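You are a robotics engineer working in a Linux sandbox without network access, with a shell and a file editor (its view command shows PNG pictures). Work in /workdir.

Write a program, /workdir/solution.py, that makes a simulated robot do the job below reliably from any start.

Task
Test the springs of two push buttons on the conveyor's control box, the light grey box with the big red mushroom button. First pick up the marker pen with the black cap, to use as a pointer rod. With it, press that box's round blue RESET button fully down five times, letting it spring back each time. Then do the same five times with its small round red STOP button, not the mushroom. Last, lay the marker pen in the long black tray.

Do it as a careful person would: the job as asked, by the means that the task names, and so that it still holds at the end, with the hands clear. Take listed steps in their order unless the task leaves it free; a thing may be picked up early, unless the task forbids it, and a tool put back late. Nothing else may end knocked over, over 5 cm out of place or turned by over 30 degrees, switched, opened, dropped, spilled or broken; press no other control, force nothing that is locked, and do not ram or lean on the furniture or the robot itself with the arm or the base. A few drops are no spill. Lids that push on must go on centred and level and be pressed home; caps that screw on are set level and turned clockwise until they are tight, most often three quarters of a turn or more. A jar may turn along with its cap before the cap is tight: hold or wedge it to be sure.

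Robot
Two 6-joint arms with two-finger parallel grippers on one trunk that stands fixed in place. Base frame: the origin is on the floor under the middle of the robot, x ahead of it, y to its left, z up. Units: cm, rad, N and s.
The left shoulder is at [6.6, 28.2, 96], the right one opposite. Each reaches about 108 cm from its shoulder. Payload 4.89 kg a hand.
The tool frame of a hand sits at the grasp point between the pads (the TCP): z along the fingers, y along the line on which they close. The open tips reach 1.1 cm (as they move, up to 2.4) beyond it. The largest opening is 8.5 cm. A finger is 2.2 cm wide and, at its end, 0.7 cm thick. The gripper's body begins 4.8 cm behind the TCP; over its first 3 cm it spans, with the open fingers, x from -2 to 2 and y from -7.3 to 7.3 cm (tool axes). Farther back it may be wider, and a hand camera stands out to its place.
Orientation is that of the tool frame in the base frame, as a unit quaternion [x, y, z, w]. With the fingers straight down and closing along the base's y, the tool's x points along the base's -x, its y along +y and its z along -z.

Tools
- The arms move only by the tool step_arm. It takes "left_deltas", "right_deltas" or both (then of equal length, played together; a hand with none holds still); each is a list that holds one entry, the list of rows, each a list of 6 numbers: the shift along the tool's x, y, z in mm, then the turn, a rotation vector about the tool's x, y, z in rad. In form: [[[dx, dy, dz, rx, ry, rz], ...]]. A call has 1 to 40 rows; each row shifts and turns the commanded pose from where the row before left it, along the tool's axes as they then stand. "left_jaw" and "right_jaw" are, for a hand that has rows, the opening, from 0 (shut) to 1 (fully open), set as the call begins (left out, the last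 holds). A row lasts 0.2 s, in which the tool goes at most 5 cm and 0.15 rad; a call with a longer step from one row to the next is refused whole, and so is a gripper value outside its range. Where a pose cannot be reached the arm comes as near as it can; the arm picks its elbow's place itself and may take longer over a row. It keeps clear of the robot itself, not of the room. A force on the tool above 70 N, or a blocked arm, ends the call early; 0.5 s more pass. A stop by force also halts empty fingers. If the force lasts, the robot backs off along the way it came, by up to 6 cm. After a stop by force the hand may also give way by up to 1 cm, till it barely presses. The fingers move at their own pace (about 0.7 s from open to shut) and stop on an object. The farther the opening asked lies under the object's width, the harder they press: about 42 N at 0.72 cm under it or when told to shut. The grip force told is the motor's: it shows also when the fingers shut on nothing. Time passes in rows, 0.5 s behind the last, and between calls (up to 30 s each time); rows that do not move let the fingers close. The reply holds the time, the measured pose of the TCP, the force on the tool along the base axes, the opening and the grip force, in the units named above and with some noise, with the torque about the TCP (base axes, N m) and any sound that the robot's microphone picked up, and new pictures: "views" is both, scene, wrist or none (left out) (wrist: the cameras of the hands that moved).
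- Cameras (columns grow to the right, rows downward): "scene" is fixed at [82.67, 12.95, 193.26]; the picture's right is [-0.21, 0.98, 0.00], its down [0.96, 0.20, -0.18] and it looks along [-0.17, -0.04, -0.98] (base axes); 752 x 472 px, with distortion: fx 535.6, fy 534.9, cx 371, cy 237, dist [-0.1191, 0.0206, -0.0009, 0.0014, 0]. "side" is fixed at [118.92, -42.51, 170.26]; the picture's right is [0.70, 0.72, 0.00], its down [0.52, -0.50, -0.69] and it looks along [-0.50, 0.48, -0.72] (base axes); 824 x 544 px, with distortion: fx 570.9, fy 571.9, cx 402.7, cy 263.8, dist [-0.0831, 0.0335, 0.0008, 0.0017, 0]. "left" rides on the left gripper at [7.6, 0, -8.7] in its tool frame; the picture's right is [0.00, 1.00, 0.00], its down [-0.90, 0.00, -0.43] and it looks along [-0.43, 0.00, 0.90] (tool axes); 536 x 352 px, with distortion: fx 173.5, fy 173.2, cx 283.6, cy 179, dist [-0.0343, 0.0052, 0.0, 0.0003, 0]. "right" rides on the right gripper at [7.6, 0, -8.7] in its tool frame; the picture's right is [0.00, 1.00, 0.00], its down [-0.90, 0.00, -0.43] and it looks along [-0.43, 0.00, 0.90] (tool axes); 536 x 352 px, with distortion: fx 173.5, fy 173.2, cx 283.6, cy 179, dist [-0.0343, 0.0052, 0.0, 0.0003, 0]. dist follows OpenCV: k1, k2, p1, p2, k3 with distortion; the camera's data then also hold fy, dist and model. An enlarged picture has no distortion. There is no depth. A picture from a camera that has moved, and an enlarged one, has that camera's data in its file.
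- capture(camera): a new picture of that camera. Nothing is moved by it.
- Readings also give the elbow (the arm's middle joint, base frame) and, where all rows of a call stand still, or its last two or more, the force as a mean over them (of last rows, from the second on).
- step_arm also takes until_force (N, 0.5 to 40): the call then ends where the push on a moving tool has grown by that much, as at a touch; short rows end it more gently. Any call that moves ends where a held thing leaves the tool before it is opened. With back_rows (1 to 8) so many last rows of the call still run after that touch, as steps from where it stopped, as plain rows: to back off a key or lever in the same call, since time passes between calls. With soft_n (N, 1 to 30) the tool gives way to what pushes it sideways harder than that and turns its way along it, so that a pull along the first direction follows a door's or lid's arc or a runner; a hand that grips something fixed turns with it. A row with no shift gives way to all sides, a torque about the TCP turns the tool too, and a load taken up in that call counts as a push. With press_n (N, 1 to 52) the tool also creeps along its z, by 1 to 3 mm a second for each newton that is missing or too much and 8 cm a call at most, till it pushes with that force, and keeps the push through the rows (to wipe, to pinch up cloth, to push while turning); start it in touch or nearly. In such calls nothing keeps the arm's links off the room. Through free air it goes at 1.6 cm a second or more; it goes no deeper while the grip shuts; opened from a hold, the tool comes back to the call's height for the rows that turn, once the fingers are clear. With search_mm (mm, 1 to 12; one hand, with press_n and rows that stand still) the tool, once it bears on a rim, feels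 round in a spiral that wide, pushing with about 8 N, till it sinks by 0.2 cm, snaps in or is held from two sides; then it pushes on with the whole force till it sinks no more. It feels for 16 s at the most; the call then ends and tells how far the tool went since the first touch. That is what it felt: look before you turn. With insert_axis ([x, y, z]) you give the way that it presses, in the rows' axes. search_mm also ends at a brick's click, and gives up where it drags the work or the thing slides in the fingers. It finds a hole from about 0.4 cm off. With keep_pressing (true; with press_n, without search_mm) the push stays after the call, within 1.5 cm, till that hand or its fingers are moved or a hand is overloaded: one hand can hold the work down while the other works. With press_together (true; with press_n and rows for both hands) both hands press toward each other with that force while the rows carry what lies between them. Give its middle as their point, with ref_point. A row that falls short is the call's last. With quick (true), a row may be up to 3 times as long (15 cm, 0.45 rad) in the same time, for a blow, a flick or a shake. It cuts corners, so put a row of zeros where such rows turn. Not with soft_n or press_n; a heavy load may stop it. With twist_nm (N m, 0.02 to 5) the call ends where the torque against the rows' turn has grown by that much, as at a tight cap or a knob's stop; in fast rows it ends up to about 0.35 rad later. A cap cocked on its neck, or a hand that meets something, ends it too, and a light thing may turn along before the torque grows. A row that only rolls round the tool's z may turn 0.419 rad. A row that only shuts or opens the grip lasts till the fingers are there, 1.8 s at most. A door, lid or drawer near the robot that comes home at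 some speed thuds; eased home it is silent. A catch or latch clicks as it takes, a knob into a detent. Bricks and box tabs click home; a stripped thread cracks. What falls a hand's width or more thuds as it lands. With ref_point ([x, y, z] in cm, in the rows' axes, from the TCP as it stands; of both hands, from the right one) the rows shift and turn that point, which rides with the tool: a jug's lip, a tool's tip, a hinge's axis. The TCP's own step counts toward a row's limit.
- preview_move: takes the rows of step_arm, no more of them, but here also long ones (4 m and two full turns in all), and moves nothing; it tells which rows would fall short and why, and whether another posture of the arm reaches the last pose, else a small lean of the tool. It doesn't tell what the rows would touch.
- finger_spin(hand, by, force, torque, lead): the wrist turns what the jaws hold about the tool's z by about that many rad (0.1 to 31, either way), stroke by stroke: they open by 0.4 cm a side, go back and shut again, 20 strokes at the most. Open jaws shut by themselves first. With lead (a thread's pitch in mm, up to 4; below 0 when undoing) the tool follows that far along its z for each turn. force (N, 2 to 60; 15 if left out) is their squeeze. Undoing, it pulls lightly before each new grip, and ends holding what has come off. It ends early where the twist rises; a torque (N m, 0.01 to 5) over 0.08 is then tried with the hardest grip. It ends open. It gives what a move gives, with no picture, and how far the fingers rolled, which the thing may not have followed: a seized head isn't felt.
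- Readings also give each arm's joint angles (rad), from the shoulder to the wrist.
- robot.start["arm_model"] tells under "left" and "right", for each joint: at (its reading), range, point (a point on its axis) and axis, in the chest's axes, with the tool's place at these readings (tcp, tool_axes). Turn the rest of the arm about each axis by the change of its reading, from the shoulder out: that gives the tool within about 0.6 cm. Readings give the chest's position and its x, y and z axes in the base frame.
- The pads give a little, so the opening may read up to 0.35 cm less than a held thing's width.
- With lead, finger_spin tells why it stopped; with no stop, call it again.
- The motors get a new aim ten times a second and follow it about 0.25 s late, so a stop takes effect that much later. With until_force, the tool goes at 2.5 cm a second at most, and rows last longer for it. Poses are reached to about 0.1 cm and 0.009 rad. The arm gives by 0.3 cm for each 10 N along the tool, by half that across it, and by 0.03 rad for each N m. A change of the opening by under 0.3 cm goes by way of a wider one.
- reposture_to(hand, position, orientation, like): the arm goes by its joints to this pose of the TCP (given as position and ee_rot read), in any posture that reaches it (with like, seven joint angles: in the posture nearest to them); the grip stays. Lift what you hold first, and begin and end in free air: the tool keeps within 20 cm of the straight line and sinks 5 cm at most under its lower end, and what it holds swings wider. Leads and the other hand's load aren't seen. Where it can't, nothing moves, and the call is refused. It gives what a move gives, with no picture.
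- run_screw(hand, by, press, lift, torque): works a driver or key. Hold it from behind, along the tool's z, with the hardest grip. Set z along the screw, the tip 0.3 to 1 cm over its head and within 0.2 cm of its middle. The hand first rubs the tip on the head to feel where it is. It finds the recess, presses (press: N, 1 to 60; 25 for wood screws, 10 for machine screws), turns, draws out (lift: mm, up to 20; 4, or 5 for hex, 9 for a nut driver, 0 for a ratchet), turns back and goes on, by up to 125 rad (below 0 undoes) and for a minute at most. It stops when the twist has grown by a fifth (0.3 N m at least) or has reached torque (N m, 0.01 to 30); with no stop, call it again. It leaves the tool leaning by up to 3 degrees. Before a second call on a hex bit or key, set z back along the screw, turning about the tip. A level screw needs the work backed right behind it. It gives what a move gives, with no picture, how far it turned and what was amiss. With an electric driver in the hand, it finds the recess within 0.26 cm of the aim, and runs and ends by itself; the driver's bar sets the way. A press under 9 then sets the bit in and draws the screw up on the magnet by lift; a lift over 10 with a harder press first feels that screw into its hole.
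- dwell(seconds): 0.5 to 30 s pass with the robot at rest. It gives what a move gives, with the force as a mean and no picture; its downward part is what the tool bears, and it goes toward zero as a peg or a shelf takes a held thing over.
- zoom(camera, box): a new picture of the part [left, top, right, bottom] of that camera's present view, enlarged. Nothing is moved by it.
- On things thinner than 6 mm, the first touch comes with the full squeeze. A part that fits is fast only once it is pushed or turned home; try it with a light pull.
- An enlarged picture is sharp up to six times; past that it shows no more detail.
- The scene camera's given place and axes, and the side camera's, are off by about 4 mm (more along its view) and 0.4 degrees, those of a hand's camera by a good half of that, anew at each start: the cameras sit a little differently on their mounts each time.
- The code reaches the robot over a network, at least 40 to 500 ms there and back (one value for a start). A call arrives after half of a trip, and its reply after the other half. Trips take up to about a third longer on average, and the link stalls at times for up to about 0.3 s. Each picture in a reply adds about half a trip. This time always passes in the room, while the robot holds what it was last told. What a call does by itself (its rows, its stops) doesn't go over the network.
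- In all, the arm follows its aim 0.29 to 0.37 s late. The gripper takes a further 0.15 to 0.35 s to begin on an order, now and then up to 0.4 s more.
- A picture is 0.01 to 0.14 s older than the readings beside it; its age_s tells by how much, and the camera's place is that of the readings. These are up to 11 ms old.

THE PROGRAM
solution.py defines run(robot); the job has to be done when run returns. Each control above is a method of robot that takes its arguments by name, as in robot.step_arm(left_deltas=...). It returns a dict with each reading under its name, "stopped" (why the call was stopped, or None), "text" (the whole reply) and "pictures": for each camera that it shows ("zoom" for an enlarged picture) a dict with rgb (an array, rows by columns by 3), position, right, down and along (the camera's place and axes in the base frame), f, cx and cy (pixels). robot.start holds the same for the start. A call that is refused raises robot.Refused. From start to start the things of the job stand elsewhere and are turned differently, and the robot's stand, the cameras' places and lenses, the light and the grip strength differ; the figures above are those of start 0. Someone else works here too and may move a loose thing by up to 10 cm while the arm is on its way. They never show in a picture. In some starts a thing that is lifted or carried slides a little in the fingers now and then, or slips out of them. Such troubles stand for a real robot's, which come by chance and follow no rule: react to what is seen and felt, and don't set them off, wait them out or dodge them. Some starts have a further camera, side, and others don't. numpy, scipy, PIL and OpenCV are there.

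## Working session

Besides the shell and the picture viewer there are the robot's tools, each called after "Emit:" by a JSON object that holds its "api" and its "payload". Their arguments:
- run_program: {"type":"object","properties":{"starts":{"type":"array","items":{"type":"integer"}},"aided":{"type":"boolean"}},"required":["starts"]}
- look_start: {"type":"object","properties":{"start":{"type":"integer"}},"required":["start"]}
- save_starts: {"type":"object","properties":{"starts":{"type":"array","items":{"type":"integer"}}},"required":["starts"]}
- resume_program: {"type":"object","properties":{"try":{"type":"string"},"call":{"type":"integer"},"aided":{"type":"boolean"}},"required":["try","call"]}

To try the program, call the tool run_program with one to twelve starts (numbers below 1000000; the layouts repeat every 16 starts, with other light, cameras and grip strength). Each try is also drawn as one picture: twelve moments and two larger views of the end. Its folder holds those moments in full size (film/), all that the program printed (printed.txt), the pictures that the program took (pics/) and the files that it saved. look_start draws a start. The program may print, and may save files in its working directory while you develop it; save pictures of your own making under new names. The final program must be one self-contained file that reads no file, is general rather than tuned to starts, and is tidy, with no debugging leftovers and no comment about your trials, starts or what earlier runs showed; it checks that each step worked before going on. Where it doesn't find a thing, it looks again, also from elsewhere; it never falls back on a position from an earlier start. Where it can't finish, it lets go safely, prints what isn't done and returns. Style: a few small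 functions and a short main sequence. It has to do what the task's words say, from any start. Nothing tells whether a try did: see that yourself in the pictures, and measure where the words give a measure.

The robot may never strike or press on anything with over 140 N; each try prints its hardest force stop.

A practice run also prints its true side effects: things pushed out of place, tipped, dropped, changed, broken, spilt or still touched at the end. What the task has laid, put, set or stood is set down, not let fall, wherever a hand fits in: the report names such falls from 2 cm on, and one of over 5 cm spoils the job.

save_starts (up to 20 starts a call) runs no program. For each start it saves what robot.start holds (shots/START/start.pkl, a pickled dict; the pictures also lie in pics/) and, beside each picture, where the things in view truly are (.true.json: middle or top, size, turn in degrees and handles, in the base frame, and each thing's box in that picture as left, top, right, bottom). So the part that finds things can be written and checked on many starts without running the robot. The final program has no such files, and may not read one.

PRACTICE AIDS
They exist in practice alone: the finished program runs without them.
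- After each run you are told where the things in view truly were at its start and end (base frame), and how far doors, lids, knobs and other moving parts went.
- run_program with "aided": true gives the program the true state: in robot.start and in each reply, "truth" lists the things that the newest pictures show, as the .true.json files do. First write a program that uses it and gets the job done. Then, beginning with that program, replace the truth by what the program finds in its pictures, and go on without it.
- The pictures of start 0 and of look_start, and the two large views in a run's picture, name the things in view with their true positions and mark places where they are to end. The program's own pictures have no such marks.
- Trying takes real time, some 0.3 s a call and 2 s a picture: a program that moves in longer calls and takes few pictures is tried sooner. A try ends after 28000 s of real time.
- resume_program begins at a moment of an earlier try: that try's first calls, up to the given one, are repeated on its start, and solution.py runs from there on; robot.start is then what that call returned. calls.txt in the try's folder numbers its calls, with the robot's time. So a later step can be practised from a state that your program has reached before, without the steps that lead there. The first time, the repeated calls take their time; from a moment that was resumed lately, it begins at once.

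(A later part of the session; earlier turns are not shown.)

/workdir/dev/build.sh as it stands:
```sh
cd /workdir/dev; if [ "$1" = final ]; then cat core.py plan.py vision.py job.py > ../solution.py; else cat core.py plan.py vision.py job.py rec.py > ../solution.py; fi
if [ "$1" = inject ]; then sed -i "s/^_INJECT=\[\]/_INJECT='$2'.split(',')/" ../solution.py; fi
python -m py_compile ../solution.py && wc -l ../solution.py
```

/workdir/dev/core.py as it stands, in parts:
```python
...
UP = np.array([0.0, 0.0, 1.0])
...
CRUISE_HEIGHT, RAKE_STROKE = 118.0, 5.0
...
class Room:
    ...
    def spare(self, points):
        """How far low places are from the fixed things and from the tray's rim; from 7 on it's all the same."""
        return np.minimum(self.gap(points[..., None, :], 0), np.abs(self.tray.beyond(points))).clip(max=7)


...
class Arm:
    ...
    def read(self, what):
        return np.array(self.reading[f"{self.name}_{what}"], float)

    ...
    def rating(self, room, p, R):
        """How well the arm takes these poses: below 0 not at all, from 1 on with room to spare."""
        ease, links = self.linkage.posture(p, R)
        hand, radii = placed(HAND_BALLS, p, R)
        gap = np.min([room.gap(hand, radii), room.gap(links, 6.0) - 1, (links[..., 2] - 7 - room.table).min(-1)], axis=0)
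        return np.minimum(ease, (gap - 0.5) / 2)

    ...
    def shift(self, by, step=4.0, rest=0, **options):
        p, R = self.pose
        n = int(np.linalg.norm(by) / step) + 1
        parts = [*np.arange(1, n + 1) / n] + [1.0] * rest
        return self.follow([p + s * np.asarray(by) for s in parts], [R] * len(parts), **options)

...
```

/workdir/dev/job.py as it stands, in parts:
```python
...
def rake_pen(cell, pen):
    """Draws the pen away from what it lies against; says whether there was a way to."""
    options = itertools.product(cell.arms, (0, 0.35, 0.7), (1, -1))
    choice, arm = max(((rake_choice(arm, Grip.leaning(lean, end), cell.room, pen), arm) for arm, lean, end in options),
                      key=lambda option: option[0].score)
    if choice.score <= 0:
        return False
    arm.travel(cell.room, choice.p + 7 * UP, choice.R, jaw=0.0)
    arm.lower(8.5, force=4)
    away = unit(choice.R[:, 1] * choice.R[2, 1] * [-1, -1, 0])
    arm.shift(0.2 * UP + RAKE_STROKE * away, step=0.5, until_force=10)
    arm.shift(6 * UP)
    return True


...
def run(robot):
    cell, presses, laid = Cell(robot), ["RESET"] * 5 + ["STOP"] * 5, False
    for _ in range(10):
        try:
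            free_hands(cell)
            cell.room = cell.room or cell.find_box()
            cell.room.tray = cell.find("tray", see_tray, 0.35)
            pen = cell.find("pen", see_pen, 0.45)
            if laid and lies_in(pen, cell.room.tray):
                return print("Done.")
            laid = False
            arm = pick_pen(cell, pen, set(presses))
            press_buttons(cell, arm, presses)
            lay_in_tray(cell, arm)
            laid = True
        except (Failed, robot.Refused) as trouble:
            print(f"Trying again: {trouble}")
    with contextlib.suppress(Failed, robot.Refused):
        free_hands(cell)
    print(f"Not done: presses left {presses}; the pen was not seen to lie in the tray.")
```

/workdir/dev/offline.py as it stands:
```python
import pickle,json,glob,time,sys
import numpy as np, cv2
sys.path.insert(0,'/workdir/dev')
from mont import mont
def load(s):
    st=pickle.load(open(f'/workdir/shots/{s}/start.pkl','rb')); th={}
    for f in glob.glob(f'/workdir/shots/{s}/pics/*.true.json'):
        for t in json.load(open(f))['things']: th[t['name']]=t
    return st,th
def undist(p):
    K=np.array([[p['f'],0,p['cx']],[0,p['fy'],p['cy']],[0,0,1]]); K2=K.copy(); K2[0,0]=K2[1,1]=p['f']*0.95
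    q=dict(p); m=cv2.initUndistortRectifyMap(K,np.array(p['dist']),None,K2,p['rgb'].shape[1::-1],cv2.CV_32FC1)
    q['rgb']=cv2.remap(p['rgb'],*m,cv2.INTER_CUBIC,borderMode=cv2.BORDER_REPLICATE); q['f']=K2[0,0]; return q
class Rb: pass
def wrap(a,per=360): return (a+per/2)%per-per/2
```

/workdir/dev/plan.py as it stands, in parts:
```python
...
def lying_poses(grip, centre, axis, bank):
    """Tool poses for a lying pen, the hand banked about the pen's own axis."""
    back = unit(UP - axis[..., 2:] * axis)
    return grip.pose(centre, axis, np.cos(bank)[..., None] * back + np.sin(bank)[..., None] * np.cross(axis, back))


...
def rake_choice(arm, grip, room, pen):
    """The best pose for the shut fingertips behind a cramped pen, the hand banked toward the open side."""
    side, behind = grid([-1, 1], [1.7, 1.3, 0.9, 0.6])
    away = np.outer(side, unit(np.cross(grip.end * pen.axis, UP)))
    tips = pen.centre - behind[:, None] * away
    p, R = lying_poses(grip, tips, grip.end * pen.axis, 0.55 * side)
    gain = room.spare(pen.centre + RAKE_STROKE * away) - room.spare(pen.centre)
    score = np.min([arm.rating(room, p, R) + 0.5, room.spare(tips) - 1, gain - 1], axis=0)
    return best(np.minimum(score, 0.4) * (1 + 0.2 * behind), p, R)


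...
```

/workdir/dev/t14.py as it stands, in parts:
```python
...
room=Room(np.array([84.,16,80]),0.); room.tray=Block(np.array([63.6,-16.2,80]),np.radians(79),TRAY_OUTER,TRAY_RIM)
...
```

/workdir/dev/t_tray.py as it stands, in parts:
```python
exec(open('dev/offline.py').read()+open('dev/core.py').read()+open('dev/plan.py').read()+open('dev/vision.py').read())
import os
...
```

```bash
cd /workdir; cat dev/vision.py; cat dev/rec.py
```

```text
class View:
    """An undistorted picture in which places of the room can be looked up."""

    def __init__(self, picture):
        self.position = np.array(picture["position"], float)
        self.axes = np.array([picture[k] for k in ("right", "down", "along")])
        self.f, self.middle = picture["f"], np.array([picture["cx"], picture["cy"]])
        rgb = picture["rgb"].astype(np.float32) + 8
        grey = rgb.mean(-1)
        cool = np.maximum(2 * rgb[..., 2] - rgb[..., 0], 0.7 * grey)  # lifts the bluish belt off the tray
        self.layers = {"grey": grey / np.percentile(grey, 90), "cool": cool / np.percentile(cool, 90)}
        for i, tint in enumerate(("red", "green", "blue")):
            self.layers[tint] = np.clip(np.log(rgb[..., i] / np.delete(rgb, i, -1).max(-1)), 0, 0.5)

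    def compare(self, earlier):
        """Adds the layer that shows where something has changed since an earlier view of the same."""
        change = cv2.blur(np.abs(self.layers["grey"] - earlier.layers["grey"]), (5, 5))
        self.layers["change"] = cv2.dilate(change, np.ones((31, 31)))
        return self

    def pixels(self, points):
        q = (points - self.position) @ self.axes.T
        return self.middle + self.f * q[..., :2] / np.maximum(q[..., 2:], 0.1)

    def sample(self, layer, points):
        """The layer's values at these places; NaN where they are out of sight."""
        return ndimage.map_coordinates(self.layers[layer], np.moveaxis(self.pixels(points), -1, 0)[::-1], order=1, cval=np.nan)

    def without(self, balls=((), ()), blocks=()):
        """This view with all that lies behind the balls and blocks left out."""
        rows, columns = self.layers["grey"].shape
        pixels = np.stack(np.meshgrid(np.arange(1.5, columns, 4), np.arange(1.5, rows, 4)), -1)
        rays = unit(np.dstack([(pixels - self.middle) / self.f, np.ones(pixels.shape[:2])]) @ self.axes)
        hit = np.zeros(rays.shape[:2], bool)
        for centre, radius in zip(*balls):
            offset = centre - self.position
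            if norm(offset) > radius + 0.5:
                hit |= rays @ offset > np.sqrt(offset @ offset - (radius + 0.4) ** 2)
        for block in blocks:
            hit |= block.hit(self.position, rays)
        hidden = cv2.resize(hit.astype(np.uint8), (columns, rows)) > 0
        view = copy.copy(self)
        view.layers = {name: np.where(hidden, np.nan, layer) for name, layer in self.layers.items()}
        return view


def seen_mean(values):
    """Mean along the last axis of what is in sight; 0 if nothing is."""
    return np.nansum(values, -1) / np.maximum(np.isfinite(values).sum(-1), 1)


def contrast(bright, dark, full):
    return np.tanh((bright - dark) / (bright + dark) / full)


def outline(view, layer, points, normals, height, reach):
    """The layer's values just inside and just outside the silhouette of an upright wall."""
    far = dot(normals, points - view.position) > 0
    edge = points + height * far[..., None] * UP
    return view.sample(layer, edge - reach * normals), view.sample(layer, edge + reach * normals)


def box_match(view, x, reach):
    """How well control boxes at x, y, table height, yaw fit the picture (1 at best)."""
    R = turn(UP, x[:, 3])
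    normals = heading(np.linspace(0, 2 * np.pi, 16, endpoint=False) + x[:, 3:])
    steps = []
    for tint, name in (("red", "STOP"), ("blue", "RESET"), ("green", "START")):
        foot = x[:, :3] + R @ BUTTONS[name] - BUTTON_HEIGHT * UP
        inside, outside = outline(view, tint, foot[:, None] + BUTTON_RADIUS * normals, normals, BUTTON_HEIGHT, reach)
        steps.append(2 * np.nan_to_num(inside - outside).mean(-1))
    mushroom = np.nan_to_num(view.sample("red", x[:, :3] + R @ MUSHROOM), nan=0.25)
    return (np.mean(steps, 0) + np.min(steps, 0)) / 2 - 2 * np.maximum(0.3 - mushroom, 0)


def tray_match(view, x, reach):
    """How well trays at x, y, z, yaw fit the picture (1 at best)."""
    rim = np.array([(a, s, 0, s) for a in np.linspace(-0.88, 0.88, 10) for s in (-1, 1)]
                   + [(s, a, s, 0) for a in np.linspace(-0.75, 0.75, 6) for s in (-1, 1)])
    axes = np.swapaxes(turn(UP, x[:, 3]), 1, 2)[:, :2]
    points, normals = x[:, None, :3] + rim[:, :2] * TRAY_OUTER @ axes, rim[:, 2:] @ axes

    def grey(inward, height):
        return view.sample("grey", points - inward * normals + height * UP)

    inside, outside = outline(view, "cool", points, normals, TRAY_RIM, reach)
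    floor = grey(2.2, TRAY_FLOOR)
    fit = 0.6 * contrast(outside, inside, 0.2) - 3 * np.maximum(inside - 0.6, 0)
    if reach < 0.8:
        wall = np.minimum(grey(0.65, 1.4), grey(0, 1.4))
        fit += 0.4 * np.nan_to_num(contrast(np.minimum(grey(0.2, TRAY_RIM), floor), wall, 0.1))
    uneven = np.clip(np.abs(np.log(floor[:, 2:] / floor[:, :-2])) - 0.08, 0, 0.5)
    return (np.nansum(fit, -1) / (0.6 * np.isfinite(fit).sum(-1) + 0.4 * len(rim))
            - 2 * seen_mean(np.clip(floor - 0.6, 0, 0.25)) - seen_mean(uneven))


def pen_match(view, centre, axis, reach, bare=(-PEN_HALF, PEN_HALF)):
    """How well pens with their caps along axis fit the picture (1 at best); `bare` is the part free of fingers."""
    side = unit(np.cross(axis, centre - view.position))
    axes = np.stack([axis, side, np.cross(axis, side)], 1)

    def grey(along, across, radius=0.0):
        s, t = np.broadcast_arrays(np.array(along, float)[:, None], np.array(across, float))
        places = np.stack([s, t, np.sqrt(np.maximum(radius**2 - t**2, 0))], -1).reshape(-1, 3)
        return view.sample("grey", centre[:, None] + places @ axes).reshape(len(centre), *s.shape)

    def edge(at, toward, radius, full):
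        pair = grey([at + toward * reach, at - toward * reach], np.linspace(-0.6, 0.6, 5) * radius, radius)
        return seen_mean(contrast(pair[:, 0], pair[:, 1], full))

    def flanks(along, radius):
        pairs = grey(along, [-radius - reach, -radius + reach, radius + reach, radius - reach])
        return seen_mean(np.swapaxes(contrast(pairs[..., ::2], pairs[..., 1::2], 0.3), 1, 2))

    barrel, cap = (s[(s > bare[0]) & (s < bare[1])] for s in (np.linspace(PLUG_EDGE + 0.7, CAP_EDGE - 0.7, 8),
                                                              np.linspace(CAP_EDGE + 0.7, PEN_HALF - 1, 7)))
    white, black = (np.sort(grey(s, [-0.4, 0, 0.4], PEN_RADIUS)) for s in (barrel, cap))
    stains = seen_mean(np.clip(0.7 - white[..., 1], 0, 0.3)) + seen_mean(np.clip(black[..., 1] - 0.45, 0, 0.3))
    stains += seen_mean(np.clip(np.abs(np.diff(black[..., 1])) - 0.05, 0, 0.2))
    sides = flanks(cap, PEN_RADIUS).sum(-1) + np.abs(flanks(barrel, BARREL_RADIUS)).sum(-1)
    bands = edge(CAP_EDGE, -1, PEN_RADIUS, 0.6) + (bare[0] < PLUG_EDGE) * edge(PLUG_EDGE, 1, BARREL_RADIUS, 0.6)
    ends = sum(edge(end * PEN_HALF, end, END_RADIUS, 0.3) for end in (-1, 1) if end * PEN_HALF in bare)
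    return (2 * bands + sides + ends) / 10 - 3 * stains


def gloss(view, centre, axis):
    """How plainly the pens' caps show lengthwise highlights (0 to 1), which tell them from the black tray."""
    side = unit(np.cross(axis, centre - view.position))
    places = np.stack(grid(np.linspace(CAP_EDGE + 1, PEN_HALF - 1, 5), np.linspace(-0.7, 0.7, 8)), -1)
    grey = view.sample("grey", centre[:, None] + places @ np.stack([axis, side], 1)).reshape(-1, 5, 8)
    return np.tanh(seen_mean(np.abs(np.median(np.diff(np.log(grey)), axis=1))) / 0.06)


def refine(match, x, spread, reach):
    """The best match near x: (score, x)."""
    random, mixing = np.random.default_rng(0), np.diag(spread)
    for _ in range(12):
        trials = np.vstack([x, x + random.normal(size=(400, len(x))) @ mixing])
        elite = trials[np.argsort(-match(trials, reach))[:30]]
        x = elite[:8].mean(0)
        mixing = np.linalg.cholesky(1.3 * np.cov(elite.T) + 0.15 * mixing.T @ mixing + 1e-12 * np.eye(len(x))).T
    return match(x[None], reach)[0], x


def search(match, trials, spread, reaches):
    """Lets the best trials climb, judging edges over ever shorter reaches: (score, x) of the winner."""
    def scores(x, reach):
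        return np.concatenate([match(part, reach) for part in np.array_split(x, len(x) // 3000 + 1)])

    if not len(trials):
        return -np.inf, None
    random, spread = np.random.default_rng(0), np.array(spread)
    x = trials[np.argsort(-scores(trials, reaches[0]))[:300]]
    for shrink, reach in zip(np.geomspace(1, 0.3, 6), np.geomspace(*reaches, 6)):
        steps = np.pad(random.normal(size=(len(x), 30, len(spread))), ((0, 0), (1, 0), (0, 0)))
        family = x[:, None] + steps * spread * shrink
        score = scores(np.concatenate(family), reach).reshape(len(x), -1)
        x = family[np.arange(len(x)), score.argmax(1)][np.argsort(-score.max(1))[:int(0.6 * len(x)) + 1]]
    return refine(match, x[0], 0.5 * spread, reaches[1])


def with_yaws(places, degrees):
    return np.column_stack([np.repeat(places, len(degrees), 0), np.tile(np.radians(degrees), len(places))])


def see_box(view, near=None):
    """The room as placed by the control box: (score, Room)."""
    if near:
        places = near.origin + np.stack(grid(*[np.arange(-3, 3.1, 0.5)] * 3), -1)
    else:
        places = np.stack(grid(np.arange(40, 120, 0.6), np.arange(-60, 60, 0.6), np.arange(68, 93, 4.0)), -1)
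    places = places[view.sample("red", places + BUTTON_TOP * UP) > 0.25]
    score, x = search(partial(box_match, view), with_yaws(places, np.arange(-45, 46, 9)), [0.3, 0.3, 1, 0.05], (0.7, 0.2 if near else 0.35))
    return score, x is not None and Room(x[:3], x[3])


def see_tray(view, room, near=None):
    """The tray, on the table or on top of the conveyor: (score, Block). It takes clear signs to put it elsewhere than `near`."""
    def match(seen, x, reach):
        moved = norm(x[:, :3] - near.centre) + 12 * np.abs(x[:, 3] - near.yaw) if near else 0
        return tray_match(seen, x, reach) - 0.12 * np.tanh((moved / 2.5) ** 2)

    found, conveyor = [], room.blocks()["conveyor"]
    yaws = np.degrees(near.yaw) + np.arange(-30, 31, 7.5) if near else np.arange(0, 180, 7.5)
    for level, seen in ((0, view.without(blocks=room.blocks().values())), (CONVEYOR_TOP, view)):
        places = room.point(np.stack(grid(np.arange(-34, 44, 1.5), np.arange(-62, 26, 1.5), [level]), -1))
        keep = conveyor.beyond(places) < 2 if level else conveyor.beyond(places) > -6
        if near:
            keep &= norm(places - near.centre) < 12
        places = places[keep & ~(seen.sample("cool", places) > 0.8)]
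        found.append(search(partial(match, seen), with_yaws(places, yaws), [0.6, 0.6, 0, 0.05], (1, 0.3)))
    low, high = found
    score, x = high if high[0] > low[0] + 0.16 else low  # the belt between its rails looks rather like a tray
    return score, x is not None and Block(x[:3], x[3], TRAY_OUTER, TRAY_RIM)


def see_pen(view, room, near=None):
    """The pen where it lies: (score, Pen). A close view of a pen `near` a known place also gives its height and slope."""
    def axis(x):
        return heading(x[..., 3]) * np.cos(x[..., 4:]) + UP * np.sin(x[..., 4:])

    def match(seen, x, reach):
        centre = x[:, :3]
        fit = pen_match(seen, centre, axis(x), reach) - 0.3 * (1 - gloss(seen, centre, axis(x)))
        black_on_black = 0.22 * (room.tray.beyond(centre) < -1)
        aloft = np.abs(centre[:, 2] - room.surface(centre) - PEN_RADIUS)
        return fit + black_on_black - 0.06 * np.tanh(aloft) - 0.3 * np.abs(x[:, 4])

    places = room.point(np.stack(grid(np.arange(-38, 40, 0.6), np.arange(-70, 45, 0.6), [0]), -1))
    places[:, 2] = room.surface(places) + PEN_RADIUS
    away = norm((places - near.centre)[:, :2]) if near else 0
    raised = places[:, 2] > room.table + 2
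    # The labels and rails on the fixtures look much like pens: there, only what is new counts.
    arrived = away < 3 if near else (view.sample("change", places) > 0.25) | (room.tray.beyond(places) < -1)
    low = view.without(blocks=[b._replace(half=b.half + 0.7) for b in room.blocks().values()])
    spread = [0.3, 0.3, 0.6, 0.05, 0.06] if near else [0.3, 0.3, 0, 0.05, 0]
    found = []
    for keep, seen in ((~raised & (away < 13), low), (raised & arrived, view)):
        trials = with_yaws(places[keep & (seen.sample("grey", places) > 0.5)], np.arange(0, 360, 7.5))
        trials = np.pad(trials[seen.sample("grey", trials[:, :3] + 4 * heading(trials[:, 3])) < 0.5], ((0, 0), (0, 1)))
        found.append(search(partial(match, seen), trials, spread, (0.5, 0.15 if near else 0.3)))
    score, x = max(found, key=lambda f: f[0])
    return score, x is not None and Pen(x[:3], axis(x))


def see_grip(view, pose, planned):
    """How the pen sits in the fingers: (score, Grip). It takes clear signs to turn it from the planned grip."""
    (p, R), across = pose, np.array([0.0, 1.0, 0.0])
    back = np.cross(across, planned.axis)

    def pens(x):
        axis = turn(across, x[:, 2]) @ planned.axis
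        return planned.centre + x[:, 1:2] * back + x[:, :1] * axis, axis

    def match(x, reach):
        centre, axis = pens(x)
        centre, axis = centre + x[:, 3:4] * across, unit(axis + x[:, 4:] * across)
        bare = sorted([planned.end * 2.3, planned.end * PEN_HALF])
        fit = pen_match(view, p + centre @ R.T, planned.end * axis @ R.T, reach, bare)
        return fit - 0.01 * np.sum((x / [2.0, 0.2, 0.4, 0.3, 0.02]) ** 2, axis=1) - 0.08 * np.tanh((x[:, 2] / 0.1) ** 2)

    trials = np.stack(grid(np.arange(-4, 4, 0.2), [0], np.arange(-0.4, 0.41, 0.1), [-0.2, 0, 0.2], [0]), -1)
    score, x = search(match, trials, [0.15, 0.1, 0.04, 0.1, 0.01], (0.3, 0.1))
    centre, axis = pens(x[None])
    return score, Grip(centre[0], axis[0], planned.end)


# ---- development recorder
import pickle as _pk, time as _tm, traceback as _tb
_INJECT=[]
_LOG=open('log.txt','w'); _S=[]; _T={}
def _log(*a): print(*a,file=_LOG,flush=True)
def _r(v,n=2): return np.round(np.array(v,float),n).tolist()
class _Robot:
    def __init__(s,r): s.r=r; s.start=r.start; s.Refused=r.Refused; s.n=0; s._t(r.start)
    def _t(s,x):
        for t in x.get('truth') or []: _T[t['name']]=t
        s.clock=x.get('clock',getattr(s,'clock',0))
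    def inject(s,k):
        h='left' if 'left_deltas' in k else 'right'; rows=k[h+'_deltas'][0]
        if k.get(h+'_jaw')==0: s.held=True; s.long=0; s.pressed=0
        if 'press_n' in k: s.pressed+=1; return
        if not s.held or s.done or len(k)>1: return
        stage,f=s.plan
        if stage=='carry' and len(rows)>10 or stage=='press' and s.pressed>=1+int(f*9) or stage=='tray' and s.pressed>=10 and len(rows)>8:
            s.done=True; n=max(1,int(len(rows)*(0.6+0.4*f if stage=='carry' else f if stage=='tray' else 1)))
            s.r.step_arm(**{h+'_deltas':[rows[:n]]})
            s.r.step_arm(**{h+'_deltas':[[[0]*6]*3],h+'_jaw':0.4})
            x=s.r.step_arm(**{h+'_deltas':[[[0]*6]*4],h+'_jaw':0.0}); s._t(x)
            _log('>>> INJECTED',stage,round(f,2),x[h+'_position'],x[h+'_gripper_width']); return x
    def step_arm(s,**k):
        if _INJECT and _INJECT!=['place']:
            if not hasattr(s,'plan'):
                g=np.random.default_rng(int(s.start['pictures']['scene']['rgb'].sum())); s.plan=(g.choice(_INJECT),g.random()); s.held=s.done=False; s.pressed=0
            x=s.inject(k)
            if x: return x
        s.n+=1; x=s.r.step_arm(**k); s._t(x); h='left' if 'left_deltas' in k else 'right'
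        o={a:b for a,b in k.items() if 'deltas' not in a and a!='insert_axis'}
        if o or x['stopped'] or x.get('heard'):
            t=_T.get('marker pen',{})
            _log(f"  #{s.n} t={x['clock']} {h} {len(k[h+'_deltas'][0])} {o} p={x[h+'_position']} F={x[h+'_force']} w={x[h+'_gripper_width']} {x.get('heard') or ''} {(x['stopped'] or '')[:60]}",t.get('centre',''),[(_T.get(n) or {}).get('now') for n in ('reset button','belt stop button')] if 'press_n' in o else '')
        return x
    def zoom(s,**k):
        s.n+=1; x=s.r.zoom(**k); s._t(x); s.last=dict(n=s.n,cam=k['camera'],pic=x['pictures']['zoom'],truth=dict(_T)); return x
def _true_pen():
    t=_T.get('marker pen')
    if not t: return None
    lo,hi=t['foot_top_z']; return t
def _wrap(name):
    f=globals()[name]
    def g(view,*a,**k):
        t0=_tm.time(); score,th=f(view,*a,**k); txt=''
        if th and _T:
            if name=='see_box': txt=f"err {_r(th.origin-np.array(_T['belt stop button']['centre'])+[0,0,6.8])} yaw {np.degrees(th.yaw):.1f}"
            if name=='see_tray': t=_T['black parts tray']; txt=f"err {_r(th.centre-t['top']+[0,0,.4])} {(np.degrees(th.yaw)-t['yaw']+90)%180-90:.1f}"
            if name=='see_pen': t=_T['marker pen']; txt=f"err {_r(th.centre-t['centre'])} {(np.degrees(np.arctan2(th.axis[1],th.axis[0]))-t['yaw']+180)%360-180:.1f} pitch {np.degrees(th.axis[2]):.1f} true {t['centre']} {t['yaw']} {t.get('tilt')}"
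            if name=='see_grip':
                t=_T['marker pen']; p,R=a[0]; d=th.centre-R.T@(t['centre']-p)
                txt=f"err along {d@th.axis:.2f} back {d@np.cross([0,1,0],th.axis):.2f} y {d[1]:.2f} tilt est {np.degrees(np.arcsin(abs((R@th.axis)[2]))):.1f} true {t.get('tilt')} yaw {t['yaw']}"
        if th:
            if name=='see_box': txt+=f" at {_r(th.origin)}"
            if name=='see_tray': txt+=f" at {_r(th.centre,1)} {np.degrees(th.yaw):.0f}"
            if name=='see_pen': txt+=f" at {_r(th.centre,1)} {_r(th.axis)}"
            if name=='see_grip': txt+=f" | slide {(th.centre-PINCH)@th.axis:.2f} lean {np.degrees(np.arctan2(th.axis[2],th.axis[0])):.1f} end {th.end}"
        _log(f"#{_RB.last['n']} {name} {_RB.last['cam']} {score:.2f} {txt} ({_tm.time()-t0:.1f}s)")
        _S.append(dict(_RB.last,fn=name,pos=view.position,args=[tuple(x) if isinstance(x,tuple) else dict(origin=x.origin,yaw=x.yaw,tray=x.tray and tuple(x.tray)) for x in (*a,*k.values())]))
        return score,th
    globals()[name]=g
for _n in ('see_box','see_tray','see_pen','see_grip'): _wrap(_n)
_run=run
_pb=press_buttons
def press_buttons(cell,arm,presses):
    if _INJECT!=['place'] or _T.get('placed'): return _pb(cell,arm,presses)
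    _T['placed']=1; room=cell.room; g=np.random.default_rng(int(_RB.start['pictures']['scene']['rgb'].sum()))
    for _ in range(50):
        kind=g.choice(['front','front','side','in','out']); h=6.5
        if kind=='front': c=room.point([-5-g.uniform(1.6,4.2),g.uniform(-5,12),.9]); yaw=np.pi/2+g.normal()*.1
        if kind=='side': c=room.point([g.uniform(-4,0),-10-g.uniform(1.8,4),.9]); yaw=g.normal()*.08
        if kind in('in','out'):
            t=room.tray; v=g.choice([-1,1])*(g.uniform(4,5.1) if kind=='in' else g.uniform(8.2,9.4)); c=t.centre+turn(UP,t.yaw)@[g.uniform(-5,5),v,1.3 if kind=='in' else .9]; yaw=t.yaw; h=2.5
            if t.centre[2]>85 or room.gap(c[None],0)<7 or c[0]<48: continue
        elif room.tray.beyond(c)<6: continue
        for f in (0,np.pi):
            p,R=lying_poses(arm.grip,c+h*UP,heading(np.array(yaw+f)),np.array(0.))
            if arm.rating(room,p,R)>.3:
                arm.travel(room,p+2*UP,R); arm.settle(p,R); arm.release(); _log('>>> PLACED',kind,_r(c-room.origin),_r(np.degrees(yaw))); raise Failed('placed')
def print(*a,**k):
    import builtins
    builtins.print(*a,**k)
    if 'file' not in k: builtins.print('>>>',*a,file=_LOG,flush=True)
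def run(robot):
    global _RB
    _RB=_Robot(robot)
    try: _run(_RB)
    finally: _pk.dump(_S,open('S.pkl','wb'))
```

```bash
cd /workdir; cat dev/t14.py; cat dev/sumlog.py; cat dev/replay.py; ls runs; ls runs/020* | head -40
```

```text
exec(open('/workdir/dev/replay.py').read())
class RB: pass
st,_=load(0); rb=RB(); rb.start=st
arms=[Arm(rb,'left'),Arm(rb,'right')]
room=Room(np.array([84.,16,80]),0.); room.tray=Block(np.array([63.6,-16.2,80]),np.radians(79),TRAY_OUTER,TRAY_RIM)
for loc,yaw in [((-5-d,3),y) for d,y in ((1.2,90),(1.7,90),(2.3,90),(3,100),(4,70),(5,90),(5,60),(5.5,45),(6,90),(7,0))]+[((2.2,-12.3),-170),((-1.2,-12.5),6),((-20.4+4.5,-32.2),79),((-20.4+9,-32.2-1.7),79),((3,2),10)]:
    c=room.point([*loc,0]); c[2]=room.surface(c)+.9
    pen=Pen(c,heading(np.radians(yaw)))
    try:
        arm,grip=plan_pick(arms,room,pen,{'RESET','STOP'}); ch=pick_choice(arm,grip,room,pen); txt=f"pick {arm.name} {ch.score:.2f}"
    except Failed as e: txt='no pick'
    ch,arm,lean=max(((rake_choice(arm,Grip.leaning(lean,end),room,pen),arm,lean) for arm,lean,end in itertools.product(arms,(0,.35,.7),(1,-1))),key=lambda o:o[0].score)
    print(loc,yaw,txt,'| rake',arm.name,lean,round(ch.score,2),'tip',(ch.p+2.35*ch.R[:,2]-c).round(1),'dir',(-unit(np.cross(UP,np.cross(ch.R[:,1],UP))*ch.R[2,1])).round(2))
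import sys,re,glob
for run in sys.argv[1:]:
  for d in sorted(glob.glob(f'/workdir/runs/{run}_start*'),key=lambda p:int(p.split('start')[-1])):
    L=open(d+'/log.txt').read().splitlines()
    sc=lambda k:[float(l.split()[3]) for l in L if l.startswith('#') and l.split()[1]==k]
    g=[l for l in L if 'see_grip' in l]
    sl=[float(re.search(r'slide (\S+)',l)[1]) for l in g]; ln=[float(re.search(r'lean (\S+)',l)[1]) for l in g]
    pr=[l for l in L if 'press_n' in l]
    print(d.split('/')[-1],'box',sc('see_box'),'tray',sc('see_tray'),'pen',sc('see_pen'),f"grip {min(sc('see_grip') or [0])} slide {min(sl or [0])}..{max(sl or [0])} lean {min(ln or [0])}..{max(ln or [0])}",g and g[0].split()[2],g and g[0][-13:-7],'presses',len(pr),'clicks',sum('click' in l for l in pr))
    for i,l in enumerate(L):
        if l.startswith('>>>') and 'Done' not in l: print('     ',L[i-1][:170]); print('     ',l[:120])
exec(open('/workdir/dev/offline.py').read())
for f in ('core','plan','vision','job'): exec(open(f'/workdir/dev/{f}.py').read())
def rec(run): return pickle.load(open(f'/workdir/runs/{run}/S.pkl','rb'))
def mkview(d):
    v=View(d['pic']); v.position=np.array(d.get('pos',v.position)); return v
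def mkroom(a):
    r=Room(np.array(a['origin']),a['yaw']); r.tray=a['tray'] and Block(*a['tray']); return r
def draw_tray(im,v,b,col):
    P=b.centre+np.array([[1,1,0],[1,-1,0],[-1,-1,0],[-1,1,0]])*[*TRAY_OUTER,0]@turn(UP,b.yaw).T+TRAY_RIM*UP
    cv2.polylines(im,[v.pixels(P).round().astype(np.int32)],True,col,1,cv2.LINE_AA)
def true_tray(t): return Block(np.array(t['top'])-[0,0,.4],np.radians(t['yaw']),TRAY_OUTER,TRAY_RIM)
def bgr(d): return d['pic']['rgb'][...,::-1].copy()
002_start0
003_start0
004_start1
004_start2
004_start3
004_start4
005_start1
005_start2
005_start4
009_start11
009_start25
009_start3
009_start4
009_start67
009_start9
010_start0
011_start0
012_start0
012_start1
012_start2
012_start3
012_start4
012_start5
013_start10
013_start11
013_start12
013_start13
013_start14
013_start15
013_start6
013_start7
013_start8
013_start9
014_start12
014_start15
014_start3
015_start16
015_start17
015_start18
015_start19
015_start20
015_start21
015_start22
015_start23
015_start24
015_start25
015_start26
015_start27
016_start28
016_start29
016_start30
016_start31
016_start32
016_start33
016_start34
016_start35
017_start36
017_start37
017_start38
017_start39
017_start40
017_start41
017_start42
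017_start43
017_start44
017_start45
017_start46
017_start47
018_start48
018_start49
018_start50
018_start51
018_start52
018_start53
018_start54
018_start55
018_start56
018_start57
018_start58
018_start59
019_start60
019_start61
019_start62
019_start63
019_start64
019_start65
019_start66
019_start67
019_start68
019_start69
019_start70
019_start71
020_start1
020_start72
020_start74
020_start75
020_start76
020_start77
020_start78
020_start79
runs/020_start1:
S.pkl
calls.txt
film
film.png
log.txt
pics
printed.txt
solution.py

runs/020_start72:
S.pkl
calls.txt
film
film.png
log.txt
pics
printed.txt
solution.py

runs/020_start74:
S.pkl
calls.txt
film
film.png
log.txt
pics
printed.txt
solution.py

runs/020_start75:
S.pkl
calls.txt
film
film.png
log.txt
pics
printed.txt
solution.py
```

```bash
cd /workdir; python - <<'E'
import re
p='dev/plan.py'; s=open(p).read()
s=s.replace("p, R = lying_poses(grip, tips, grip.end * pen.axis, 0.55 * side)","p, R = lying_poses(grip, tips, grip.end * pen.axis, 0.44 * side)")
s=s.replace("score = np.min([arm.rating(room, p, R) + 0.5, room.spare(tips) - 1, gain - 1], axis=0)","score = np.min([arm.rating(room, p + 1.5 * away, R), room.spare(tips) - 1, gain - 1], axis=0)")
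open(p,'w').write(s)
p='dev/job.py'; s=open(p).read()
s=s.replace("arm.shift(0.2 * UP + RAKE_STROKE * away, step=0.5, until_force=10)","arm.shift(RAKE_STROKE * away, step=0.5, until_force=5)")
s=s.replace("for _ in range(10):\n        try:","for _ in range(12):\n        try:")
open(p,'w').write(s)
E
python dev/t14.py; grep -n -B3 -A6 "PLACED" runs/020_start72/log.txt | cut -c1-220 | head -20; grep -n "until_force\|>>>" runs/020_start72/log.txt | cut -c1-230
```

```text
(-6.2, 3) 90 no pick | rake left 0 -0.45 tip [ 0.9  0.  -0.7] dir [-1.  0. -0.]
(-6.7, 3) 90 no pick | rake left 0.35 0.11 tip [ 0.8  0.1 -0.3] dir [-1.  0. -0.]
(-7.3, 3) 90 no pick | rake left 0.35 0.45 tip [ 0.8  0.1 -0.3] dir [-1.  0. -0.]
(-8, 3) 100 no pick | rake left 0.35 0.5 tip [ 1.5  0.1 -0.3] dir [-0.98 -0.17  0.  ]
(-9, 3) 70 pick left 0.11 | rake left 0 0.54 tip [ 1.9 -0.7 -0.7] dir [-0.94  0.34 -0.  ]
(-10, 3) 90 pick left 0.05 | rake left 0 0.54 tip [ 2.   0.  -0.7] dir [-1.  0. -0.]
(-10, 3) 60 pick left 0.94 | rake left 0 0.54 tip [ 1.7 -1.  -0.7] dir [-0.87  0.5  -0.  ]
(-10.5, 3) 45 pick left 1.00 | rake left 0 0.54 tip [ 1.4 -1.4 -0.7] dir [-0.71  0.71 -0.  ]
(-11, 3) 90 pick left 0.44 | rake left 0 0.0 tip [ 2.   0.  -0.7] dir [-1.  0. -0.]
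(-12, 3) 0 pick right 1.00 | rake left 0 -1.12 tip [ 0.  -0.9 -0.7] dir [-0.  1. -0.]
(2.2, -12.3) -170 no pick | rake left 0.7 0.45 tip [ 0.6  0.7 -0. ] dir [ 0.17 -0.98  0.  ]
(-1.2, -12.5) 6 no pick | rake left 0.35 0.47 tip [ 0.   1.1 -0.3] dir [ 0.1  -0.99  0.  ]
(-15.899999999999999, -32.2) 79 pick right 1.00 | rake left 0 0.47 tip [ 1.2 -0.2 -0.7] dir [-0.98  0.19 -0.  ]
(-11.399999999999999, -33.900000000000006) 79 pick right 1.00 | rake right 0 0.47 tip [-1.2  0.2 -0.7] dir [ 0.98 -0.19  0.  ]
(3, 2) 10 pick left 0.85 | rake left 0 -1.12 tip [ 0.2 -0.9 -0.7] dir [-0.17  0.98 -0.  ]
17-  #29 t=110.3 left 4 {'left_jaw': 0.0} p=[58.85, -13.52, 82.59] F=[-1.0, -0.3, -0.2] w=1.69   [59.5, -12.8, 81.0] 
18-#30 see_grip left 0.38 err along 0.07 back -0.14 y 0.02 tilt est 0.9 true 73 yaw 46.0 | slide 0.30 lean 39.6 end 1 (0.7s)
19-  #34 t=121.1 left 4 {'left_jaw': 0.32941176470588235} p=[67.31, 28.23, 89.44] F=[-0.1, 0.2, 0.6] w=2.75   [66.7, 28.9, 81.0] 
20:>>> PLACED front [-6.8, 8.35, 0.9] 99.43
21->>> Trying again: placed
22-#37 see_tray scene 0.65 err [-0.29, -0.29, -0.02] -0.3 at [76.4, -9.3, 80.0] 103 (4.9s)
23-#38 see_pen scene 0.68 err [0.04, -0.14, -0.12] 2.7 pitch -0.0 true [66.7, 28.9, 81.0] 88.0 72 at [66.7, 28.8, 80.9] [-0.01, 1.0, -0.0] (5.6s)
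24->>> Trying again: the pen lies where no hand can take it
25-#39 see_tray scene 0.66 err [-0.29, -0.29, -0.02] -0.3 at [76.4, -9.3, 80.0] 103 (7.3s)
26-#40 see_pen scene 0.68 err [0.03, -0.14, -0.12] 2.6 pitch -0.0 true [66.7, 28.9, 81.0] 88.0 72 at [66.7, 28.8, 80.9] [-0.01, 1.0, -0.0] (8.5s)
8:  #14 t=60.0 left 34 {'until_force': 4} p=[51.43, -13.43, 82.42] F=[0.7, 0.2, -0.5] w=4.01  stopped in row 25 (left hand): the force on the tool changed [59.5, -12.8, 81.0] 
11:>>> Trying again: the fingers did not close on the pen
16:  #27 t=107.0 left 34 {'until_force': 4} p=[58.85, -13.52, 82.43] F=[-0.8, 0.7, 1.4] w=3.99  stopped in row 25 (left hand): the force on the tool changed [59.5, -12.8, 81.0] 
20:>>> PLACED front [-6.8, 8.35, 0.9] 99.43
21:>>> Trying again: placed
24:>>> Trying again: the pen lies where no hand can take it
28:  #42 t=163.8 left 29 {'until_force': 4} p=[66.34, 28.86, 84.56] F=[0.2, 0.6, -0.6] w=0.02   [66.7, 28.9, 81.0] 
29:  #43 t=166.2 left 28 {'until_force': 4} p=[66.35, 28.88, 83.91] F=[-0.3, -1.0, -0.4] w=0.02  stopped in row 8 (left hand): the force on the tool changed  [66.8, 28.9, 81.0] 
30:  #44 t=169.2 left 11 {'until_force': 10} p=[61.26, 28.88, 84.06] F=[0.6, -0.3, -0.5] w=0.02   [65.8, 28.9, 81.0] 
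31:>>> Trying again: the pen had to be drawn out into the open first
35:  #50 t=196.4 left 29 {'until_force': 4} p=[66.55, 28.73, 84.92] F=[0.2, 0.9, 0.4] w=0.02   [65.8, 28.9, 81.0] 
36:  #51 t=199.7 left 28 {'until_force': 4} p=[66.58, 28.71, 83.49] F=[0.1, -0.6, 0.2] w=0.02  stopped in row 13 (left hand): the force on the tool changed [65.8, 28.9, 81.0] 
37:  #52 t=202.4 left 11 {'until_force': 10} p=[62.93, 28.58, 84.12] F=[0.1, -0.9, 0.6] w=0.02  stopped in row 10 (left hand): the force on the tool changed [64.0, 28.8, 80.9] 
38:>>> Trying again: the pen had to be drawn out into the open first
41:>>> Trying again: the pen lies where no hand can take it
44:>>> Trying again: the pen lies where no hand can take it
47:>>> Trying again: the pen lies where no hand can take it
50:>>> Trying again: the pen lies where no hand can take it
53:>>> Trying again: the pen lies where no hand can take it
54:>>> Not done: presses left ['RESET', 'RESET', 'RESET', 'RESET', 'RESET', 'STOP', 'STOP', 'STOP', 'STOP', 'STOP']; the pen was not seen to lie in the tray.
```

```bash
cd /workdir; sh dev/build.sh inject place
```

```text
1000 ../solution.py
```

Emit:
{"api": "run_program", "payload": {"starts": [72,75,1,73], "aided": true}}

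```text
start 72: the program ran to its end; ended at 220 s after 93 calls; force stops 0; side effects: none; picture: runs/021_start72/film.png
truly, at the start (base frame, cm): marker pen middle [52.2, -12.8, 80.9], turned 54.0 degrees; reset button middle [81.2, 21.0, 86.8], slid to -0.0 (shut 0.0, open 0.4); belt stop button middle [74.0, 21.0, 86.8], slid to -0.0 (shut 0.0, open 0.4); black parts tray top [76.7, -9.0, 80.4], turned -77.0 degrees; main switch middle [74.5, 33.5, 87.4], turned to 90.0 degrees (shut 0.0, open 90.0); belt start button middle [74.0, 26.5, 86.8], slid to -0.0 (shut 0.0, open 0.4)
truly, at the end (base frame, cm): marker pen middle [75.0, -8.2, 81.3], turned -65.0 degrees; reset button middle [81.2, 21.0, 86.8], slid to -0.0 (shut 0.0, open 0.4); belt stop button middle [74.0, 21.0, 86.8], slid to -0.0 (shut 0.0, open 0.4); black parts tray top [76.7, -9.0, 80.4], turned -77.0 degrees
truly, parts that move: reset button slides from 0 (shut) to 4 (open) mm: -0 at the start, -0 to 4 on the way, -0 at the end; belt stop button slides from 0 (shut) to 4 (open) mm: -0 at the start, -0 to 4 on the way, -0 at the end; main switch turns from 0 (shut) to 90 (open) degrees: 90 at the start, 90 to 90 on the way, 90 at the end; belt start button slides from 0 (shut) to 4 (open) mm: -0 at the start, -0 to -0 on the way, -0 at the end; belt direction switch turns from -25 (shut) to 25 (open) degrees: -25 at the start, -25 to -25 on the way, -25 at the end; shuttle switch turns from -25 (shut) to 25 (open) degrees: -25 at the start, -25 to -25 on the way, -25 at the end; belt speed dial turns from 0 (shut) to 180 (open) degrees: 90 at the start, 90 to 90 on the way, 90 at the end; emergency stop button slides from 0 (shut) to 8 (open) mm: 0 at the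 start, 0 to 0 on the way, 0 at the end
Trying again: the pen slipped out of the fingers
Done.

start 75: the program ran to its end; ended at 219 s after 97 calls; force stops 0; side effects: none; picture: runs/021_start75/film.png
truly, at the start (base frame, cm): marker pen middle [64.7, -7.5, 80.9], turned -154.0 degrees; reset button middle [91.2, 21.0, 86.8], slid to -0.0 (shut 0.0, open 0.4); belt stop button middle [84.0, 21.0, 86.8], slid to -0.0 (shut 0.0, open 0.4); black parts tray top [86.9, -11.8, 80.4], turned -82.0 degrees; main switch middle [84.5, 33.5, 87.4], turned to 90.0 degrees (shut 0.0, open 90.0); belt start button middle [84.0, 26.5, 86.8], slid to -0.0 (shut 0.0, open 0.4)
truly, at the end (base frame, cm): marker pen middle [86.2, -11.5, 81.3], turned 109.0 degrees; reset button middle [91.2, 21.0, 86.8], slid to -0.0 (shut 0.0, open 0.4); belt stop button middle [84.0, 21.0, 86.8], slid to -0.0 (shut 0.0, open 0.4); black parts tray top [86.9, -11.8, 80.4], turned -82.0 degrees
truly, parts that move: reset button slides from 0 (shut) to 4 (open) mm: -0 at the start, -0 to 4 on the way, -0 at the end; belt stop button slides from 0 (shut) to 4 (open) mm: -0 at the start, -0 to 4 on the way, -0 at the end; main switch turns from 0 (shut) to 90 (open) degrees: 90 at the start, 90 to 90 on the way, 90 at the end; belt start button slides from 0 (shut) to 4 (open) mm: -0 at the start, -0 to -0 on the way, -0 at the end; belt direction switch turns from -25 (shut) to 25 (open) degrees: -25 at the start, -25 to -25 on the way, -25 at the end; shuttle switch turns from -25 (shut) to 25 (open) degrees: -25 at the start, -25 to -25 on the way, -25 at the end; belt speed dial turns from 0 (shut) to 180 (open) degrees: 90 at the start, 90 to 90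 on the way, 90 at the end; emergency stop button slides from 0 (shut) to 8 (open) mm: 0 at the start, 0 to 0 on the way, 0 at the end
Trying again: placed
Done.

start 1: the program ran to its end; ended at 242 s after 93 calls; force stops 0; side effects: none; picture: runs/021_start1/film.png
truly, at the start (base frame, cm): marker pen middle [64.7, 20.6, 80.9], turned -145.0 degrees; reset button middle [91.2, 16.0, 86.8], slid to -0.0 (shut 0.0, open 0.4); belt stop button middle [84.0, 16.0, 86.8], slid to -0.0 (shut 0.0, open 0.4); black parts tray top [63.6, -16.2, 80.4], turned 79.0 degrees; parts tray middle [63.6, -16.2, 81.1], turned 79.0 degrees; main switch middle [84.5, 28.5, 87.4], turned to 90.0 degrees (shut 0.0, open 90.0); kitchen scale tare button middle [81.4, 39.5, 81.9], slid to -0.0 (shut 0.0, open 0.2); belt start button middle [84.0, 21.5, 86.8], slid to -0.0 (shut 0.0, open 0.4); radio module middle [68.0, -41.5, 81.5], turned -90.0 degrees
truly, at the end (base frame, cm): marker pen middle [63.8, -16.6, 81.2], turned -101.0 degrees; reset button middle [91.2, 16.0, 86.8], slid to -0.0 (shut 0.0, open 0.4); belt stop button middle [84.0, 16.0, 86.8], slid to -0.0 (shut 0.0, open 0.4); black parts tray top [63.6, -16.2, 80.4], turned 79.0 degrees
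truly, parts that move: reset button slides from 0 (shut) to 4 (open) mm: -0 at the start, -0 to 4 on the way, -0 at the end; belt stop button slides from 0 (shut) to 4 (open) mm: -0 at the start, -0 to 4 on the way, -0 at the end; main switch turns from 0 (shut) to 90 (open) degrees: 90 at the start, 90 to 90 on the way, 90 at the end; kitchen scale tare button slides from 0 (shut) to 2 (open) mm: -0 at the start, -0 to -0 on the way, -0 at the end; belt start button slides from 0 (shut) to 4 (open) mm: -0 at the start, -0 to -0 on the way, -0 at the end; belt direction switch turns from -25 (shut) to 25 (open) degrees: -25 at the start, -25 to -25 on the way, -25 at the end; shuttle switch turns from -25 (shut) to 25 (open) degrees: -25 at the start, -25 to -25 on the way, -25 at the end; belt speed dial turns from 0 (shut) to 180 (open) degrees: 90 at the start, 90 to 90 on the way, 90 at the end
Trying again: the pen slipped out of the fingers
Done.

start 73: the program ran to its end; ended at 293 s after 106 calls; force stops 0; side effects: none; picture: runs/021_start73/film.png
truly, at the start (base frame, cm): marker pen middle [50.8, 12.1, 80.9], turned 8.0 degrees; reset button middle [86.2, 16.0, 86.8], slid to -0.0 (shut 0.0, open 0.4); belt stop button middle [79.0, 16.0, 86.8], slid to -0.0 (shut 0.0, open 0.4); black parts tray top [99.0, -20.4, 93.3], turned -10.0 degrees; main switch middle [79.5, 28.5, 87.4], turned to 90.0 degrees (shut 0.0, open 90.0); belt start button middle [79.0, 21.5, 86.8], slid to -0.0 (shut 0.0, open 0.4); belt direction switch middle [77.8, 10.0, 88.6], turned to -25.0 degrees (shut -25.0, open 25.0); kitchen scale tare button middle [76.4, 39.5, 81.9], slid to -0.0 (shut 0.0, open 0.2)
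truly, at the end (base frame, cm): marker pen middle [94.8, -19.7, 94.1], turned -22.0 degrees; reset button middle [86.2, 16.0, 86.8], slid to -0.0 (shut 0.0, open 0.4); belt stop button middle [79.0, 16.0, 86.8], slid to -0.0 (shut 0.0, open 0.4); black parts tray top [99.0, -20.4, 93.3], turned -10.0 degrees; radio module middle [63.0, -50.5, 81.5], turned -90.0 degrees
truly, parts that move: reset button slides from 0 (shut) to 4 (open) mm: -0 at the start, -0 to 4 on the way, -0 at the end; belt stop button slides from 0 (shut) to 4 (open) mm: -0 at the start, -0 to 4 on the way, -0 at the end; main switch turns from 0 (shut) to 90 (open) degrees: 90 at the start, 90 to 90 on the way, 90 at the end; belt start button slides from 0 (shut) to 4 (open) mm: -0 at the start, -0 to -0 on the way, -0 at the end; belt direction switch turns from -25 (shut) to 25 (open) degrees: -25 at the start, -25 to -25 on the way, -25 at the end; kitchen scale tare button slides from 0 (shut) to 2 (open) mm: -0 at the start, -0 to -0 on the way, -0 at the end; shuttle switch turns from -25 (shut) to 25 (open) degrees: -25 at the start, -25 to -25 on the way, -25 at the end; belt speed dial turns from 0 (shut) to 180 (open) degrees: 90 at the start, 90 to 90 on the way, 90 at the end
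Trying again: placed
Trying again: the pen lies where no hand can take it
Trying again: the pen had to be drawn out into the open first
Done.
```

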